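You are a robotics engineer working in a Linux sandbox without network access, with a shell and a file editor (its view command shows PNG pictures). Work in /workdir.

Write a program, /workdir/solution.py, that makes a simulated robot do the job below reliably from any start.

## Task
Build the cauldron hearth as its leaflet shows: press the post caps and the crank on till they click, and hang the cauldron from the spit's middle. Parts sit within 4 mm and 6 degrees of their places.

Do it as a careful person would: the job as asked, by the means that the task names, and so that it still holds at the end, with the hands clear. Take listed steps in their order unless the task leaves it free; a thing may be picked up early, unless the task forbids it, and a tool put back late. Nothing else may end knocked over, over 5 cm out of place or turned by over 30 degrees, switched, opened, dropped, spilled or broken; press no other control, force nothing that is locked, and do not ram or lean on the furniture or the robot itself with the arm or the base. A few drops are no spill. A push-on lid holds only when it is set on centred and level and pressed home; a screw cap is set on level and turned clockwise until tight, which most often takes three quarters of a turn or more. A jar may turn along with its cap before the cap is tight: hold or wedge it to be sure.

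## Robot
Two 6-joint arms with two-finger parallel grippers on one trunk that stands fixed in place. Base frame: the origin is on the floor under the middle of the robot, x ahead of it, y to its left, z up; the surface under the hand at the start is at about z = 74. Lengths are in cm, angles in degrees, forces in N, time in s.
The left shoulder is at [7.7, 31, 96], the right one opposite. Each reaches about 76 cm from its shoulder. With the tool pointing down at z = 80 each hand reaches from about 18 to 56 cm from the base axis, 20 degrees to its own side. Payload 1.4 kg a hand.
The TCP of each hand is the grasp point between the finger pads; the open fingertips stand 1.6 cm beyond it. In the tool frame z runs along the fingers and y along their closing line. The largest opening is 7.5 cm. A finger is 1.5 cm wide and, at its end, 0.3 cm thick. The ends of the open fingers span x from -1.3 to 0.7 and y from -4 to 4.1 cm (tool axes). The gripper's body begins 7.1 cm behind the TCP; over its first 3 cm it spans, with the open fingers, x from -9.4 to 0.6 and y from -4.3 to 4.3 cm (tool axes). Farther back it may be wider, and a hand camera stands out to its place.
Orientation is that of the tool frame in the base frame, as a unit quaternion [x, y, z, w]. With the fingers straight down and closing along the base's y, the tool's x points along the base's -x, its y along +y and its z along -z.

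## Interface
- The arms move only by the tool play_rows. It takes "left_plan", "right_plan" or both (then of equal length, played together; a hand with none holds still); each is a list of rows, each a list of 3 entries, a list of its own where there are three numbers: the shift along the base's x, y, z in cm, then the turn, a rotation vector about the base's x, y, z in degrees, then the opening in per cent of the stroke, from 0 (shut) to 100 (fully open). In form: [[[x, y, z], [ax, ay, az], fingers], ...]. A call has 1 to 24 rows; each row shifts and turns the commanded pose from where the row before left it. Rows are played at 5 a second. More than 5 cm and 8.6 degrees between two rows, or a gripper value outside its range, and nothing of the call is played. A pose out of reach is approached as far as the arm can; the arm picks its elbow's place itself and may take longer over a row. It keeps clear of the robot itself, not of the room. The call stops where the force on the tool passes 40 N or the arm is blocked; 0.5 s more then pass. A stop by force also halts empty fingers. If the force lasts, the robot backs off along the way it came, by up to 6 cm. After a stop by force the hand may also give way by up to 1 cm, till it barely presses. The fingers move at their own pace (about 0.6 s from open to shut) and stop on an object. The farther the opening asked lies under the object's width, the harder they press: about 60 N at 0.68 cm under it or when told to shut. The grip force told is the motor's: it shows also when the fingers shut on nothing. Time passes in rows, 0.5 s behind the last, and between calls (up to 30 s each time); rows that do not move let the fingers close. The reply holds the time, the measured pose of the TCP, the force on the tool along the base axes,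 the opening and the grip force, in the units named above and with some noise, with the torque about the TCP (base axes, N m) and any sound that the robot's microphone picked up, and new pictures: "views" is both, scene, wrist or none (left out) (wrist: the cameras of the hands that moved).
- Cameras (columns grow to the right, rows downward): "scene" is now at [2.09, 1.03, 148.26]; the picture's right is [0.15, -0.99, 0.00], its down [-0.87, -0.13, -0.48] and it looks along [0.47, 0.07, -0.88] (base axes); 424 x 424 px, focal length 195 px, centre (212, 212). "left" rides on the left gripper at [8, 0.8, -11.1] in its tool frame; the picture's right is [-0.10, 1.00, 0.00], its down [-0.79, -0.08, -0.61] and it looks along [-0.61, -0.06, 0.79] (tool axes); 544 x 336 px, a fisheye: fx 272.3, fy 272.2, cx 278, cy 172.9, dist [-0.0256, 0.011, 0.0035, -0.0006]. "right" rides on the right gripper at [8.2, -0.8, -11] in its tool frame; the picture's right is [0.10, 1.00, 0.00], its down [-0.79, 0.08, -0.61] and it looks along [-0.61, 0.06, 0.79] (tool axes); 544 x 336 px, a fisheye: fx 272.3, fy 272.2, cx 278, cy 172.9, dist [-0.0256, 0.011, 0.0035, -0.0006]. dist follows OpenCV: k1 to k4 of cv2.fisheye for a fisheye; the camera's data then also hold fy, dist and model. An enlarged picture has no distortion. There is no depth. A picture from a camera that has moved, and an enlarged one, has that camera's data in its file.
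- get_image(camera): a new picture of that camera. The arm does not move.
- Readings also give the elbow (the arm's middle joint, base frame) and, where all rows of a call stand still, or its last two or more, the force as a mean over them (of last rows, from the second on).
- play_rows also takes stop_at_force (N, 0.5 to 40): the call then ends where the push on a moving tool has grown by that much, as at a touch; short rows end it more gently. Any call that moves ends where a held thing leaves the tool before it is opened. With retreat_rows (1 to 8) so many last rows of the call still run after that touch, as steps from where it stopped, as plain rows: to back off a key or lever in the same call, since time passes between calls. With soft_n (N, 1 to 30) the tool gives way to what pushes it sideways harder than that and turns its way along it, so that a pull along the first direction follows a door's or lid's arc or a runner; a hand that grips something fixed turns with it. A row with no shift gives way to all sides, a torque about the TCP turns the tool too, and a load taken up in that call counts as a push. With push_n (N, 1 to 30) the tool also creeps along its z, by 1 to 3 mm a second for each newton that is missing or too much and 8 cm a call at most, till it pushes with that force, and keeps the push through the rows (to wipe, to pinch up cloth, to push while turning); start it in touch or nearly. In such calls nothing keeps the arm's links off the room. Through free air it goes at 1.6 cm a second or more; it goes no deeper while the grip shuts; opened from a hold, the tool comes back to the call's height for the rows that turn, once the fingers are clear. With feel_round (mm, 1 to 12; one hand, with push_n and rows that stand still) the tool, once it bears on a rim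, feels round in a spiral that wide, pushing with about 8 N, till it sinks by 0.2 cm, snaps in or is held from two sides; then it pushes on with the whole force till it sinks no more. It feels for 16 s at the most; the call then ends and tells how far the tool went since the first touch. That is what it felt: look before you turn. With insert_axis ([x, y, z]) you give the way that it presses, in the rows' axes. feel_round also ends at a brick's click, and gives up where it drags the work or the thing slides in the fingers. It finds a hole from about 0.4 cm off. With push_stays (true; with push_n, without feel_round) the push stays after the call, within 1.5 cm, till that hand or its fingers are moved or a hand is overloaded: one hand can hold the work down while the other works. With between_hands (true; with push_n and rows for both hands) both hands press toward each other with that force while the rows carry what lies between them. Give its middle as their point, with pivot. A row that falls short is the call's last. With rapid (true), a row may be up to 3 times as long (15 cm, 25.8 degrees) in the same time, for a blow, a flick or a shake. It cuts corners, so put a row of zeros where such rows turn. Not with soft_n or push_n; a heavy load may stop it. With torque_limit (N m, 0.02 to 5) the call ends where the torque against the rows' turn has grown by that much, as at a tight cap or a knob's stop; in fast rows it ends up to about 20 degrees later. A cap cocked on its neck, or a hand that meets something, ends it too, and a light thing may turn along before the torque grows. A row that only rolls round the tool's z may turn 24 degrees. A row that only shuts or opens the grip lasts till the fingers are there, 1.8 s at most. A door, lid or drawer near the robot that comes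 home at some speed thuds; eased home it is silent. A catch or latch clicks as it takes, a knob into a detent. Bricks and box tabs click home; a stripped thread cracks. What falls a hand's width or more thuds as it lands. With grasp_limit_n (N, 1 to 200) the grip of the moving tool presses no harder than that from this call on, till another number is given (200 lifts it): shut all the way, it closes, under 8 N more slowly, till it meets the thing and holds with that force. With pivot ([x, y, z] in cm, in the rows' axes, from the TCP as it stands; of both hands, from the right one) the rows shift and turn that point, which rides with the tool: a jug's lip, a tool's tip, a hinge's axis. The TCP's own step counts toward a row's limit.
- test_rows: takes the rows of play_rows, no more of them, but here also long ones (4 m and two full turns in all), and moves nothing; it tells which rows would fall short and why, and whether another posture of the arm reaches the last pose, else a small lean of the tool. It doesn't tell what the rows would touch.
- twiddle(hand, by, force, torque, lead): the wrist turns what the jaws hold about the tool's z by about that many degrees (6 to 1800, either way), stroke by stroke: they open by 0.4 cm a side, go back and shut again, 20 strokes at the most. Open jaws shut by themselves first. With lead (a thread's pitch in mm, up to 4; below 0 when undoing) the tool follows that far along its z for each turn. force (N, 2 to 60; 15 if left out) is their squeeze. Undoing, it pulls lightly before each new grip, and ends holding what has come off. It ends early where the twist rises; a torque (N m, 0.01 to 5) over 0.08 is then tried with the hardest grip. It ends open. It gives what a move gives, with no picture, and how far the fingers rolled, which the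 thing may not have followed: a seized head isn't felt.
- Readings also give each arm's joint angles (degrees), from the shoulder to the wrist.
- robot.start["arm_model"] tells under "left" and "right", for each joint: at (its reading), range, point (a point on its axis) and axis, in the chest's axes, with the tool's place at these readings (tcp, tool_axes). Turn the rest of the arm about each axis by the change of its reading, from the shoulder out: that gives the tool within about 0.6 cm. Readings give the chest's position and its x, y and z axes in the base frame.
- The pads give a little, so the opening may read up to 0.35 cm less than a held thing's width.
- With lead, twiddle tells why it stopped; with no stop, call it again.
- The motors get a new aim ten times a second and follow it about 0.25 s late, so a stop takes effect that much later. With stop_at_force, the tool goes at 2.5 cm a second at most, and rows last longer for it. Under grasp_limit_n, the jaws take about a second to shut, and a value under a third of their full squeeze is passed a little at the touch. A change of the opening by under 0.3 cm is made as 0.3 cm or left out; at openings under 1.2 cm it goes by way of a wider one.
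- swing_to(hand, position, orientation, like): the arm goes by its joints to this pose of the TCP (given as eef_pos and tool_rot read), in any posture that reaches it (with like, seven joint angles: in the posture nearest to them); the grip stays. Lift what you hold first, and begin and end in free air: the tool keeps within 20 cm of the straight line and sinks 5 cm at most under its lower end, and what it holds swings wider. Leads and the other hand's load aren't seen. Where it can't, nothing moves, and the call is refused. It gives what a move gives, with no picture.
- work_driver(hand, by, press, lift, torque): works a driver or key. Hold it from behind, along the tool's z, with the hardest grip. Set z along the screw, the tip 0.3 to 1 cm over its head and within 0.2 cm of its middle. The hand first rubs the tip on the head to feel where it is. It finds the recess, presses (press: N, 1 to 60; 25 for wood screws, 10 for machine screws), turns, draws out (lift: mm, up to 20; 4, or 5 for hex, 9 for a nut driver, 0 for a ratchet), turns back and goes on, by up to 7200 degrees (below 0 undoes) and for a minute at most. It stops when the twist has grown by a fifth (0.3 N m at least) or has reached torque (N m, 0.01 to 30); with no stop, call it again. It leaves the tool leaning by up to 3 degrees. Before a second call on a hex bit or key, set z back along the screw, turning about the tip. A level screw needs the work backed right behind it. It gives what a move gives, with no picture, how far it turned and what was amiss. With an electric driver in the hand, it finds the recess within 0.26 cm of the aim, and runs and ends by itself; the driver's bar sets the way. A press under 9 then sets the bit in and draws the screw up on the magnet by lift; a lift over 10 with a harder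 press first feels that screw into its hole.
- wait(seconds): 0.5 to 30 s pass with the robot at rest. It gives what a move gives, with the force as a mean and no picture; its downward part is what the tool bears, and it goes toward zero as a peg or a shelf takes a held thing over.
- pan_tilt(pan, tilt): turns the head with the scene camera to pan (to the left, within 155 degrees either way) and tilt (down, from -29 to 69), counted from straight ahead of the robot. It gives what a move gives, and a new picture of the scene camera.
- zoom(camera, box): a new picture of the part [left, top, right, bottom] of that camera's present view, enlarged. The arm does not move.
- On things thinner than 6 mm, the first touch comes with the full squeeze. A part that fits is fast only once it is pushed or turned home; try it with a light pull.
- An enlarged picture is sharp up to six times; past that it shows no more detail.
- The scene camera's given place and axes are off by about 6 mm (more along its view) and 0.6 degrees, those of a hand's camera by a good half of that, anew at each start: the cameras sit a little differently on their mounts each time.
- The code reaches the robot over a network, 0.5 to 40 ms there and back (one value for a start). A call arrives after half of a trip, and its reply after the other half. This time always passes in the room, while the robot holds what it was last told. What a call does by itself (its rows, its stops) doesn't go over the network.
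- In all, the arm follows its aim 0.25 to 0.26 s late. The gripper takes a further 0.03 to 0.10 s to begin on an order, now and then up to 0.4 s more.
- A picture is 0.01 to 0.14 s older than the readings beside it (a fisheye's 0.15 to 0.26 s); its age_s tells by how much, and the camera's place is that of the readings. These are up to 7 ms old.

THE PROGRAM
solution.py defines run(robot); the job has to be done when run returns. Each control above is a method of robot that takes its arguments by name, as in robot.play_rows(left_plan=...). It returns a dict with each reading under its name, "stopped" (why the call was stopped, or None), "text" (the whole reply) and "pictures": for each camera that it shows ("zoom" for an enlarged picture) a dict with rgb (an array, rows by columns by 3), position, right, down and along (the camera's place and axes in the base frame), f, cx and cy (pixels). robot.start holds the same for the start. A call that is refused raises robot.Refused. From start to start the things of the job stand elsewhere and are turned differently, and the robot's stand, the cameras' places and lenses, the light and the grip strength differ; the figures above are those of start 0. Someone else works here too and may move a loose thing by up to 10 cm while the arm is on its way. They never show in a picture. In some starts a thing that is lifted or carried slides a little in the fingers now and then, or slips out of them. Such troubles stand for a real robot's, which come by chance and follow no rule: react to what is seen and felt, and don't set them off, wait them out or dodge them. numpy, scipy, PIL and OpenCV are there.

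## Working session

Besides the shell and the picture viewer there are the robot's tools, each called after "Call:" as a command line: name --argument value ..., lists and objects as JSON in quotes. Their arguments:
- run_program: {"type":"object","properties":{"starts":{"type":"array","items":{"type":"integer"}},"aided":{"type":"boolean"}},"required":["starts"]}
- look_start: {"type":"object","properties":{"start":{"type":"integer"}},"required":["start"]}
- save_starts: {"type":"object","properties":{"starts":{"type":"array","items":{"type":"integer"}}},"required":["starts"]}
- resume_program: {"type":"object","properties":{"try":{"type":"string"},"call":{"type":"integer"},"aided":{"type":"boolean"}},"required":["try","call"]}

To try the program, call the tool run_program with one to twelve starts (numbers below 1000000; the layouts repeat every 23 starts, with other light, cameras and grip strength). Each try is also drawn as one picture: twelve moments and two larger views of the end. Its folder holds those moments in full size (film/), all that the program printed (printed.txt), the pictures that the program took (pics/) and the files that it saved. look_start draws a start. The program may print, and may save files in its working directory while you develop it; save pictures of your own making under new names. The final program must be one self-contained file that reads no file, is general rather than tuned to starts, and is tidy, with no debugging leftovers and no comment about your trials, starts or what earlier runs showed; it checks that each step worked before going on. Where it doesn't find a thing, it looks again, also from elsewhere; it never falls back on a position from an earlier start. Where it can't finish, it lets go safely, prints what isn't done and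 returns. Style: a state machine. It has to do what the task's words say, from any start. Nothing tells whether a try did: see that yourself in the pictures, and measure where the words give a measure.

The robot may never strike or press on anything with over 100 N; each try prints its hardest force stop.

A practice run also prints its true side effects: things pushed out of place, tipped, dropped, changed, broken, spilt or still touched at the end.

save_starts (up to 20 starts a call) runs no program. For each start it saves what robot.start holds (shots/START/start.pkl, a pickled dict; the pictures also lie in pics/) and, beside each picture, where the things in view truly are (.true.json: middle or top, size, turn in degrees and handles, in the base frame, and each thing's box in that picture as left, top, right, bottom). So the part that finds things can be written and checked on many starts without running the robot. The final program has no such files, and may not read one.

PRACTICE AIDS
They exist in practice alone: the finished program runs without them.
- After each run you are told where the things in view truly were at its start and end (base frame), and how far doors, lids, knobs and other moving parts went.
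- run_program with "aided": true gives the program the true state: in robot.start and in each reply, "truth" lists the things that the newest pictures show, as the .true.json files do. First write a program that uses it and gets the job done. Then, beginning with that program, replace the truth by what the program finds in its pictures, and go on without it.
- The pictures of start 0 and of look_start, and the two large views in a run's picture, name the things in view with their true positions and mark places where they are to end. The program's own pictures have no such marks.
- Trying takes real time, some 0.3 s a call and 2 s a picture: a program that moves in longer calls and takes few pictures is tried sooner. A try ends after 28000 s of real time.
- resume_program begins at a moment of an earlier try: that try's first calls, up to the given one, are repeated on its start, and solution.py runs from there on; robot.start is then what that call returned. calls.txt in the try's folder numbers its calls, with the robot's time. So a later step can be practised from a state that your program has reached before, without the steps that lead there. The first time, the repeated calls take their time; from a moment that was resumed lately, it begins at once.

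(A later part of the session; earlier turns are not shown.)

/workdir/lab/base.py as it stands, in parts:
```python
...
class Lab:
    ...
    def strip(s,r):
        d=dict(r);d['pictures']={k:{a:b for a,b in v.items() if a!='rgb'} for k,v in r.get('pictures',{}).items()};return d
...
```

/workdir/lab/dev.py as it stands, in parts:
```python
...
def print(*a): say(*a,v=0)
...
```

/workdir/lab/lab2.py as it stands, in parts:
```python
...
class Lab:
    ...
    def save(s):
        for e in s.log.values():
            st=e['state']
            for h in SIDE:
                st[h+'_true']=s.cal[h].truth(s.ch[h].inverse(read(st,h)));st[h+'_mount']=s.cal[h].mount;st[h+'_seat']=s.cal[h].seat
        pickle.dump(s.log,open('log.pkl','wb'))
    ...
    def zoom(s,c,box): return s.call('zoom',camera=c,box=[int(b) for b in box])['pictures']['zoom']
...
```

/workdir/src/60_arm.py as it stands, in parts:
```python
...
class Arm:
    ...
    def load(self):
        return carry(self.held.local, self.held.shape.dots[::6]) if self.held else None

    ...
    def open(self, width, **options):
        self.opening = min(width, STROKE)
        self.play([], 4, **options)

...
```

Call:
run_program --starts '[12,13,14,15,16,17]'

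```text
start 12: the program ran to its end; ended at 1391 s after 809 calls; force stops 0; side effects: none; picture: runs/041_start12/film.png
truly, at the start (base frame, cm): flame light middle [38.1, 24.1, 76.8], turned 6.0 degrees; fire ring middle [36.9, 44.5, 74.7], turned 144.0 degrees; forked post middle [51.1, 32.0, 83.0], turned -90.0 degrees; forked post middle [51.1, 26.2, 83.0], turned 0.0 degrees; spit bar middle [39.8, -28.0, 76.5], turned -90.0 degrees; big spit gear middle [50.3, -21.9, 77.4], turned 180.0 degrees; little spit gear middle [50.3, -16.4, 76.6], turned 180.0 degrees; hook cauldron middle [50.3, 20.0, 79.9], turned -70.0 degrees; fire log middle [29.5, 11.5, 75.6], turned 177.0 degrees; fire log middle [29.5, 2.0, 75.6], turned 177.0 degrees; fire log middle [29.5, -7.5, 75.6], turned 177.0 degrees; little pumpkin middle [32.7, -15.5, 77.2], turned -94.0 degrees; little toadstool middle [34.4, -21.6, 77.4], turned -176.0 degrees; post cap middle [57.8, 37.0, 75.1], turned 82.0 degrees; post cap middle [56.2, 12.3, 75.7], turned -133.0 degrees; spit crank middle [42.2, -19.0, 75.7], turned 0.0 degrees
truly, at the end (base frame, cm): flame light middle [46.1, 2.0, 78.4], turned 54.0 degrees; fire ring middle [46.1, 1.9, 77.8], turned 29.0 degrees; forked post middle [46.1, -5.5, 83.6], turned -90.0 degrees; forked post middle [46.1, 9.5, 83.6], turned -90.0 degrees; spit bar middle [46.2, 1.6, 90.1], turned 0.0 degrees; big spit gear middle [46.2, -7.1, 90.0], turned -180.0 degrees; little spit gear middle [46.2, -7.9, 90.0], turned -180.0 degrees; hook cauldron middle [46.2, 2.1, 85.9], turned -91.0 degrees; fire log middle [39.7, 8.5, 77.8], turned 97.0 degrees; fire log middle [38.2, 8.4, 77.8], turned 0.0 degrees; fire log middle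 [38.9, 8.5, 78.9], turned 146.0 degrees; little pumpkin middle [38.9, -7.0, 77.8], turned -38.0 degrees; little toadstool middle [38.5, -1.0, 78.0], turned 148.0 degrees; post cap middle [46.1, -5.5, 91.9], turned 90.0 degrees; post cap middle [46.1, 9.5, 91.9], turned -90.0 degrees; spit crank middle [46.2, -10.4, 88.7], turned 173.0 degrees
the hearth is built

start 13: the program ran to its end; ended at 1645 s after 959 calls; force stops 0; side effects: none; picture: runs/041_start13/film.png
truly, at the start (base frame, cm): flame light middle [41.6, 29.0, 76.8], turned 128.0 degrees; fire ring middle [49.3, 54.2, 74.7], turned -13.0 degrees; forked post middle [61.1, 42.0, 83.0], turned -90.0 degrees; forked post middle [61.1, 36.2, 83.0], turned 0.0 degrees; spit bar middle [49.8, -18.0, 76.5], turned -90.0 degrees; big spit gear middle [60.3, -11.9, 77.4], turned 180.0 degrees; little spit gear middle [60.3, -6.4, 76.6], turned 180.0 degrees; hook cauldron middle [55.4, 31.3, 79.9], turned -13.0 degrees; fire log middle [39.5, 21.5, 75.6], turned 177.0 degrees; fire log middle [39.5, 12.0, 75.6], turned 177.0 degrees; fire log middle [39.5, 2.5, 75.6], turned 177.0 degrees; little pumpkin middle [42.9, -13.7, 77.2], turned -171.0 degrees; little toadstool middle [34.6, 8.7, 76.5], turned 151.0 degrees; post cap middle [34.1, 42.4, 75.6], turned 89.0 degrees; post cap middle [64.8, 38.6, 76.0], turned -178.0 degrees; spit crank middle [52.2, -9.0, 75.7], turned 0.0 degrees
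truly, at the end (base frame, cm): flame light middle [56.0, 12.0, 78.4], turned 172.0 degrees; fire ring middle [56.1, 12.1, 77.8], turned -105.0 degrees; forked post middle [55.9, 4.5, 83.6], turned -90.0 degrees; forked post middle [56.0, 19.5, 83.6], turned -91.0 degrees; spit bar middle [56.0, 11.7, 90.1], turned 4.0 degrees; big spit gear middle [56.0, 3.0, 90.0], turned 180.0 degrees; little spit gear middle [56.0, 2.1, 90.0], turned 180.0 degrees; hook cauldron middle [56.0, 12.1, 85.9], turned -90.0 degrees; fire log middle [49.5, 18.5, 77.8], turned 114.0 degrees; fire log middle [48.0, 18.4, 77.8], turned 0.0 degrees; fire log middle [48.8, 18.5, 78.9], turned 177.0 degrees; little pumpkin middle [48.7, 3.0, 77.8], turned -97.0 degrees; little toadstool middle [48.4, 9.0, 78.0], turned -150.0 degrees; post cap middle [56.0, 4.5, 91.9], turned 91.0 degrees; post cap middle [56.0, 19.5, 91.9], turned -91.0 degrees; spit crank middle [56.0, -0.4, 88.7], turned 179.0 degrees
setback: the big gear has slipped from the fingers
setback: stopped in row 3 (right hand): the arm was blocked (hand on something outside); the commanded pose is now the measured one
the hearth is built

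start 14: the program ran to its end; ended at 2147 s after 1318 calls; force stops 1, the hardest at 42 N; side effects: none; picture: runs/041_start14/film.png
truly, at the start (base frame, cm): flame light middle [45.1, 22.8, 76.8], turned 126.0 degrees; fire ring middle [41.2, 47.2, 74.7], turned 80.0 degrees; forked post middle [61.1, 37.0, 83.0], turned -90.0 degrees; forked post middle [61.1, 31.2, 83.0], turned 0.0 degrees; spit bar middle [49.8, -23.0, 76.5], turned -90.0 degrees; big spit gear middle [60.3, -16.9, 77.4], turned 180.0 degrees; little spit gear middle [60.3, -11.4, 76.6], turned 180.0 degrees; hook cauldron middle [60.3, 25.0, 79.9], turned -70.0 degrees; fire log middle [39.5, 16.5, 75.6], turned 177.0 degrees; fire log middle [39.5, 7.0, 75.6], turned 177.0 degrees; fire log middle [39.5, -2.5, 75.6], turned 177.0 degrees; little pumpkin middle [51.1, -8.6, 77.2], turned 166.0 degrees; little toadstool middle [45.7, -14.9, 77.4], turned -115.0 degrees; post cap middle [65.8, 45.9, 75.1], turned 27.0 degrees; post cap middle [45.7, 31.3, 76.0], turned 29.0 degrees; spit crank middle [52.2, -14.0, 75.7], turned 0.0 degrees
truly, at the end (base frame, cm): flame light middle [56.0, 7.0, 78.4], turned 135.0 degrees; fire ring middle [56.1, 6.9, 77.8], turned -45.0 degrees; forked post middle [56.1, -0.5, 83.6], turned -90.0 degrees; forked post middle [56.0, 14.5, 83.6], turned -90.0 degrees; spit bar middle [56.1, 6.7, 90.1], turned 0.0 degrees; big spit gear middle [56.1, -2.0, 90.0], turned -180.0 degrees; little spit gear middle [56.1, -2.9, 90.0], turned -180.0 degrees; hook cauldron middle [56.1, 7.1, 85.9], turned -90.0 degrees; fire log middle [41.8, 28.1, 75.6], turned -131.0 degrees; fire log middle [49.5, 13.5, 77.8], turned 2.0 degrees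; fire log middle [48.1, 13.5, 77.8], turned 2.0 degrees; little pumpkin middle [48.9, -2.1, 77.8], turned 157.0 degrees; little toadstool middle [48.5, 4.0, 78.0], turned -98.0 degrees; post cap middle [56.1, -0.5, 91.9], turned 91.0 degrees; post cap middle [56.0, 14.5, 91.9], turned 90.0 degrees; spit crank middle [56.1, -5.4, 88.7], turned 177.0 degrees
setback: the log doesn't sit right
setback: a log below has shifted
setback: the log has left its place
setback: the log doesn't go in
setback: stopped in row 3 (left hand): the force on the tool passed its limit at 42 N (the readings are from after the stop); the commanded pose is now the measured one
setback: the log doesn't sit right
setback: a log below has shifted
setback: the log isn't where it was
setback: the log isn't where it was
setback: the log isn't where it was
setback: the log isn't where it was
setback: the log isn't where it was
setback: the log isn't where it was
not done: log, log

start 15: the program ran to its end; ended at 1521 s after 891 calls; force stops 0; side effects: none; picture: runs/041_start15/film.png
truly, at the start (base frame, cm): flame light middle [39.2, 29.9, 76.8], turned -166.0 degrees; fire ring middle [44.4, 43.0, 75.6], turned 83.0 degrees; forked post middle [61.1, 42.0, 83.0], turned -90.0 degrees; forked post middle [61.1, 36.2, 83.0], turned 0.0 degrees; spit bar middle [49.8, -18.0, 76.5], turned -90.0 degrees; big spit gear middle [60.3, -11.9, 77.4], turned 180.0 degrees; little spit gear middle [60.3, -6.4, 76.6], turned 180.0 degrees; hook cauldron middle [55.1, 29.7, 79.9], turned 43.0 degrees; fire log middle [39.5, 21.5, 75.6], turned 178.0 degrees; fire log middle [39.5, 12.0, 75.6], turned 178.0 degrees; fire log middle [39.5, 2.5, 75.6], turned 178.0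 degrees; little pumpkin middle [44.0, -6.5, 77.2], turned -123.0 degrees; little toadstool middle [37.8, -11.5, 77.4], turned -177.0 degrees; post cap middle [61.1, 48.1, 74.8], turned -102.0 degrees; post cap middle [44.4, 29.5, 76.0], turned -108.0 degrees; spit crank middle [52.2, -9.0, 75.7], turned 0.0 degrees
truly, at the end (base frame, cm): flame light middle [56.0, 12.0, 78.4], turned 163.0 degrees; fire ring middle [56.1, 12.0, 77.8], turned 121.0 degrees; forked post middle [56.1, 4.5, 83.6], turned -90.0 degrees; forked post middle [56.1, 19.5, 83.6], turned -90.0 degrees; spit bar middle [56.1, 11.7, 90.1], turned 180.0 degrees; big spit gear middle [56.0, 3.0, 90.0], turned 180.0 degrees; little spit gear middle [56.0, 2.2, 90.0], turned 180.0 degrees; hook cauldron middle [56.1, 12.1, 85.9], turned -90.0 degrees; fire log middle [49.6, 18.4, 77.8], turned 1.0 degrees; fire log middle [48.2, 18.4, 77.8], turned 3.0 degrees; fire log middle [48.9, 18.4, 78.9], turned 25.0 degrees; little pumpkin middle [48.9, 3.0, 77.8], turned -113.0 degrees; little toadstool middle [48.5, 9.0, 78.0], turned -134.0 degrees; post cap middle [56.1, 4.5, 91.9], turned -90.0 degrees; post cap middle [56.1, 19.5, 91.9], turned -90.0 degrees; spit crank middle [56.0, -0.3, 88.7], turned 2.0 degrees
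setback: stopped in row 5 (right hand): the force on the tool changed by as much as was asked; the commanded pose now lies on the row's line, as far along as the tool got
setback: the cap hasn't clicked
setback: no grip suits the little gear
the hearth is built

start 16: the program ran to its end; ended at 984 s after 554 calls; force stops 0; side effects: none; picture: runs/041_start16/film.png
truly, at the start (base frame, cm): flame light middle [38.3, 15.6, 76.8], turned 180.0 degrees; fire ring middle [46.2, 36.6, 74.7], turned 179.0 degrees; forked post middle [56.1, 27.0, 83.0], turned -90.0 degrees; forked post middle [56.1, 21.2, 83.0], turned 0.0 degrees; spit bar middle [44.8, -33.0, 76.5], turned -90.0 degrees; big spit gear middle [55.3, -26.9, 77.4], turned 180.0 degrees; hook cauldron middle [41.6, 21.5, 79.9], turned 92.0 degrees; fire log middle [34.5, 6.5, 75.6], turned 177.0 degrees; fire log middle [34.5, -3.0, 75.6], turned 177.0 degrees; fire log middle [34.5, -12.5, 75.6], turned 177.0 degrees; little pumpkin middle [41.3, -22.4, 77.2], turned 66.0 degrees; little toadstool middle [38.1, -28.5, 77.4], turned -10.0 degrees; post cap middle [32.7, 34.5, 75.1], turned -2.0 degrees; post cap middle [58.9, -3.2, 76.0], turned -25.0 degrees; spit crank middle [47.2, -24.0, 75.7], turned 0.0 degrees; cauldron hearth board middle [45.3, -3.0, 75.4], turned -90.0 degrees
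truly, at the end (base frame, cm): flame light middle [51.1, -3.0, 78.4], turned 111.0 degrees; fire ring middle [51.2, -3.1, 77.8], turned -149.0 degrees; forked post middle [51.1, -10.5, 83.6], turned -90.0 degrees; forked post middle [51.1, 4.5, 83.6], turned -90.0 degrees; spit bar middle [51.0, -3.6, 90.1], turned 0.0 degrees; big spit gear middle [55.3, -26.9, 77.4], turned 180.0 degrees; little spit gear middle [55.3, -21.4, 76.6], turned 180.0 degrees; hook cauldron middle [41.6, 21.5, 79.9], turned 92.0 degrees; fire log middle [44.6, 3.5, 77.8], turned -1.0 degrees; fire log middle [43.1, 3.6, 77.8], turned 0.0 degrees; fire log middle [43.9, 3.4, 78.9], turned -123.0 degrees; little pumpkin middle [43.9, -12.0, 77.8], turned 52.0 degrees; little toadstool middle [43.5, -5.9, 78.0], turned 72.0 degrees; post cap middle [32.7, 34.5, 75.1], turned -2.0 degrees; post cap middle [58.9, -3.2, 76.0], turned -25.0 degrees; spit crank middle [47.2, -24.0, 75.7], turned 0.0 degrees
setback: no grip suits the cap
setback: no grip suits the cap
setback: no grip suits the cap
setback: no grip suits the cap
setback: no grip suits the cap
setback: no grip suits the cap
setback: no grip suits the cap
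setback: no grip suits the cap
setback: no grip suits the cap
setback: no grip suits the cap
setback: no grip suits the cap
setback: no grip suits the cap
not done: cap, cap, big gear, little gear, crank, cauldron

start 17: the program ran to its end; ended at 1401 s after 841 calls; force stops 0; side effects: none; picture: runs/041_start17/film.png
truly, at the start (base frame, cm): flame light middle [54.6, 2.7, 76.8], turned -29.0 degrees; fire ring middle [43.4, 27.4, 75.2], turned 138.0 degrees; forked post middle [51.1, 22.0, 83.0], turned -90.0 degrees; forked post middle [51.1, 16.2, 83.0], turned 0.0 degrees; spit bar middle [39.8, -38.0, 76.5], turned -90.0 degrees; big spit gear middle [50.3, -31.9, 77.4], turned 180.0 degrees; little spit gear middle [50.3, -26.4, 76.6], turned 180.0 degrees; hook cauldron middle [50.3, 10.0, 79.9], turned -70.0 degrees; fire log middle [29.5, 1.5, 75.6], turned 178.0 degrees; fire log middle [29.5, -8.0, 75.6], turned 178.0 degrees; fire log middle [29.5, -17.5, 75.6], turned 178.0 degrees; little pumpkin middle [24.7, -20.9, 76.3], turned -64.0 degrees; little toadstool middle [35.0, -26.6, 77.4], turned -22.0 degrees; post cap middle [54.0, 29.5, 75.1], turned 70.0 degrees; post cap middle [24.5, 3.6, 75.8], turned -132.0 degrees; spit crank middle [42.2, -29.0, 75.7], turned 0.0 degrees
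truly, at the end (base frame, cm): flame light middle [46.1, -8.0, 78.4], turned -39.0 degrees; fire ring middle [46.1, -8.1, 77.8], turned 179.0 degrees; forked post middle [46.1, -15.5, 83.6], turned -90.0 degrees; forked post middle [46.1, -0.5, 83.6], turned -90.0 degrees; spit bar middle [46.1, -8.4, 90.1], turned 176.0 degrees; big spit gear middle [46.2, -17.1, 90.0], turned -180.0 degrees; little spit gear middle [46.1, -17.9, 90.0], turned -180.0 degrees; hook cauldron middle [46.1, -7.9, 85.9], turned -90.0 degrees; fire log middle [39.7, -1.5, 77.8], turned 161.0 degrees; fire log middle [38.2, -1.5, 77.8], turned 0.0 degrees; fire log middle [38.9, -1.5, 78.9], turned 180.0 degrees; little pumpkin middle [38.9, -17.0, 77.8], turned -156.0 degrees; little toadstool middle [38.5, -11.0, 78.0], turned -38.0 degrees; post cap middle [46.1, -15.5, 91.9], turned 90.0 degrees; post cap middle [46.1, -0.5, 91.9], turned -90.0 degrees; spit crank middle [46.1, -20.4, 88.7], turned 157.0 degrees
setback: the cap isn't where it was
setback: the cap isn't where it was
the hearth is built
```

View /workdir/runs/041_start16/film.png

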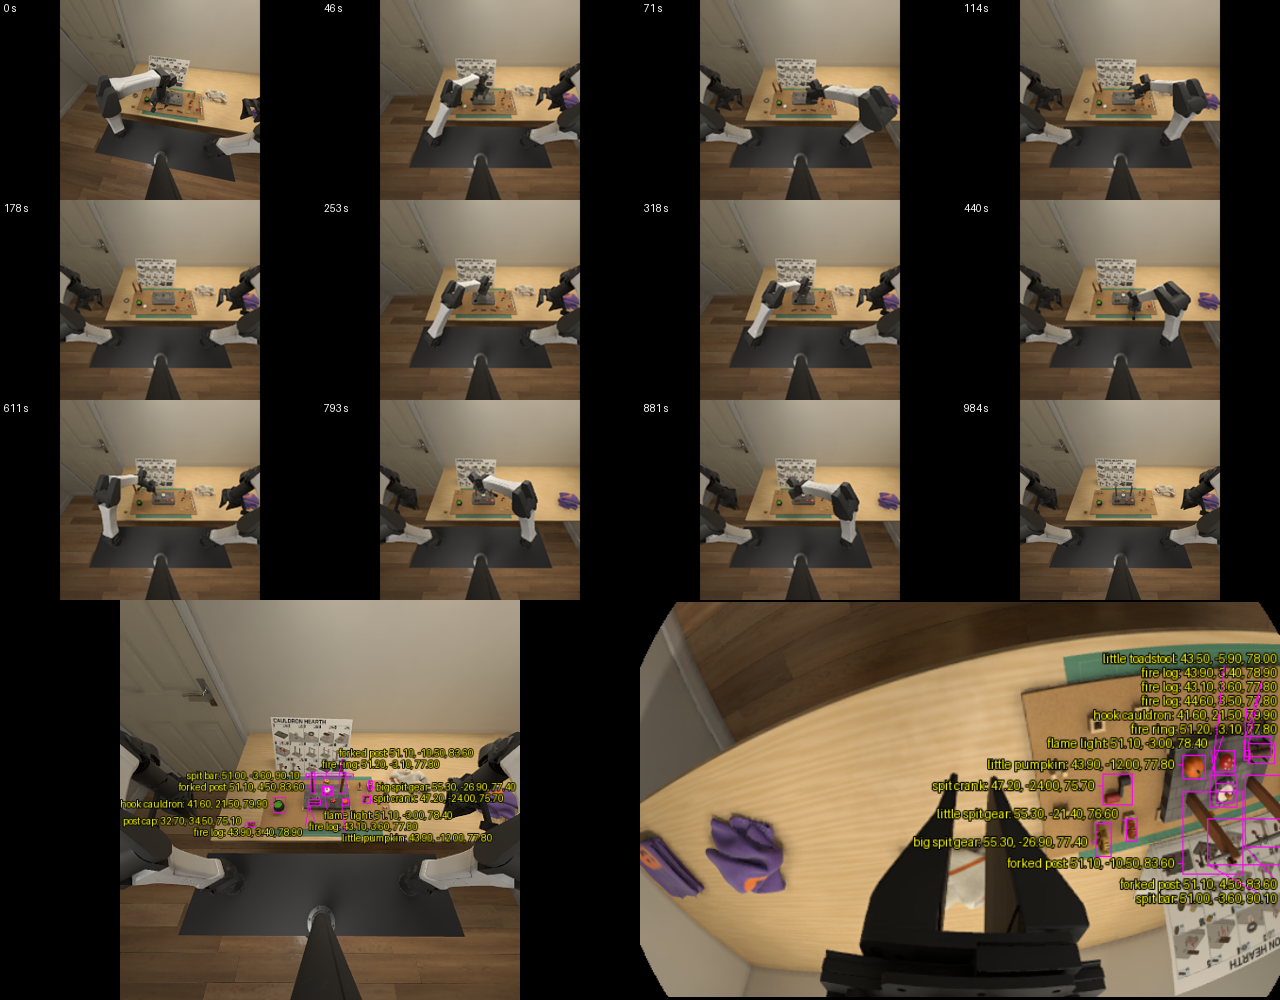

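```bash
cd /workdir; ls runs/041_start16 runs/041_start16/pics | tail -30 | tr '\n' ' '; tail -5 runs/041_start16/calls.txt
```

```text
575_zoom.json 575_zoom.png 577_zoom.json 577_zoom.png 579_zoom.json 579_zoom.png 581_zoom.json 581_zoom.png 584_zoom.json 584_zoom.png 586_zoom.json 586_zoom.png 588_zoom.json 588_zoom.png 590_zoom.json 590_zoom.png 592_zoom.json 592_zoom.png 594_zoom.json 594_zoom.png 596_zoom.json 596_zoom.png 598_zoom.json 598_zoom.png 600_zoom.json 600_zoom.png 602_zoom.json 602_zoom.png 604_zoom.json 604_zoom.png 550 975.7 s play_rows
551 975.8 s zoom
552 978.5 s play_rows
553 978.6 s zoom
554 983.9 s play_rows
```

```bash
cd /workdir; cat runs/041_start14/printed.txt | head -5; ls runs/041_start14; python3 - <<'EOF'
import glob,json,numpy as np
run='/workdir/runs/041_start14'
Z=[(int(l.split()[0]),float(l.split()[1])) for l in open(run+'/calls.txt') if l.strip().endswith('zoom')]
F=sorted(glob.glob(run+'/pics/*zoom.png'),key=lambda f:int(f.split('/')[-1].split('_')[0]))
print(len(Z),len(F))
out=[]
for (n,t),f in zip(Z,F):
    c=json.load(open(f[:-3]+'json'));p=np.array(c['position']);a=np.array(c['along'])
    r=a+np.array(c['right'])*(212-c['cx'])/c['f']+np.array(c['down'])*(212-c['cy'])/c['f']
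    q=p+r*(77.5-p[2])/r[2]
    if np.hypot(q[0]-48.9,q[1]-13.5)<4: out.append(n)
print(out)
EOF
```

```text
setback: the log doesn't sit right
setback: a log below has shifted
setback: the log has left its place
setback: the log doesn't go in
setback: stopped in row 3 (left hand): the force on the tool passed its limit at 42 N (the readings are from after the stop); the commanded pose is now the measured one
calls.txt
film
film.png
pics
printed.txt
solution.py
361 361
[160, 162, 168, 176, 181, 195, 197, 200, 209, 219, 233, 235, 238, 249, 251, 253, 258, 263, 265, 268, 271, 273, 279, 289, 290, 293, 295, 302, 305, 309, 317, 320, 321, 329, 334, 337, 338, 345, 350, 353, 354, 364, 380, 385, 387, 400, 402, 411, 422, 429, 954, 957, 959, 966, 968, 985, 1148, 1151, 1155, 1156, 1166, 1192, 1202, 1208, 1211, 1213, 1219, 1222, 1225, 1252, 1253, 1255, 1260, 1264, 1269, 1275, 1278, 1285, 1292, 1299, 1306, 1313]
```

```bash
cd /workdir; cat > lab/p.py <<'EOF'
import sys,glob,numpy as np,cv2
from PIL import Image
run='/workdir/runs/'+sys.argv[1];cols=int(sys.argv[2]);size=1500//cols
Z=[int(l.split()[0]) for l in open(run+'/calls.txt') if l.strip().endswith('zoom')]
F=dict(zip(Z,sorted(glob.glob(run+'/pics/*zoom.png'),key=lambda f:int(f.split('/')[-1].split('_')[0]))))
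N=[]
for a in sys.argv[3:]:
    if '-' in a: x,y=map(int,a.split('-'));N+=[n for n in Z if x<=n<=y]
    else: N.append(int(a))
I=[]
for n in N:
    im=cv2.resize((255*(np.array(Image.open(F[n]).convert('RGB'))/255.)**.75).astype(np.uint8),(size,size),interpolation=cv2.INTER_AREA);cv2.putText(im,str(n),(4,16),0,.55,(255,255,0),2);I.append(im)
while len(I)%cols: I.append(0*I[0])
Image.fromarray(np.vstack([np.hstack(I[i:i+cols]) for i in range(0,len(I),cols)])).save('/tmp/o.png')
EOF
python3 lab/p.py 041_start14 7 265 273 279 289 293 295 302 305 309 317 321 329 337 345 353 364 380 385 400 411 429 954 957 959 966 968 985 1148
```

```text
(no output)
```

View /tmp/o.png

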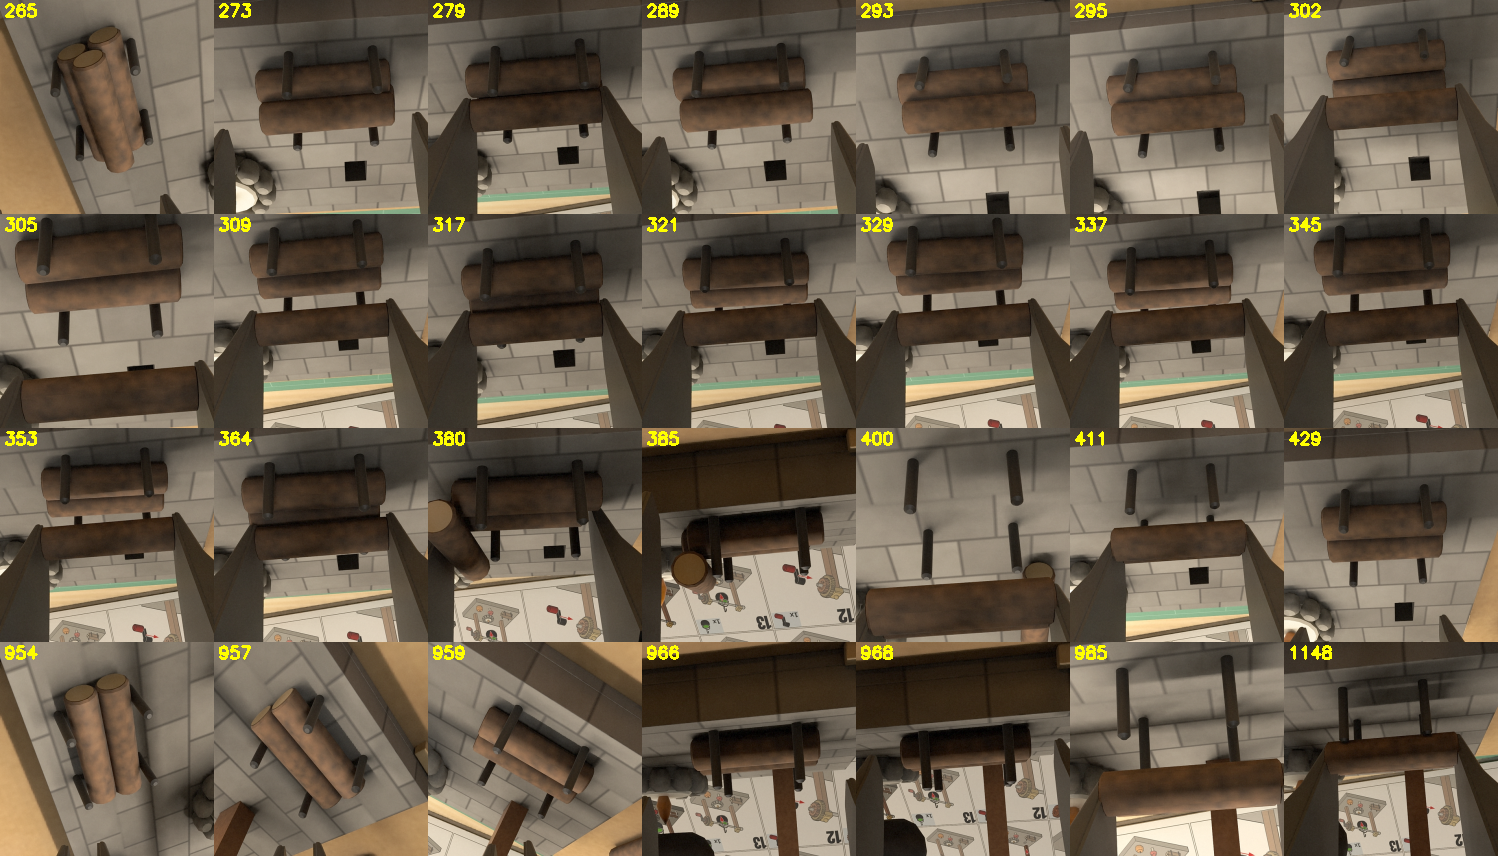

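```bash
cd /workdir; python3 lab/p.py 041_start14 5 181 209 219 233 238 249 253 258 263 265 268 271 273 279 289
```

```text
(no output)
```

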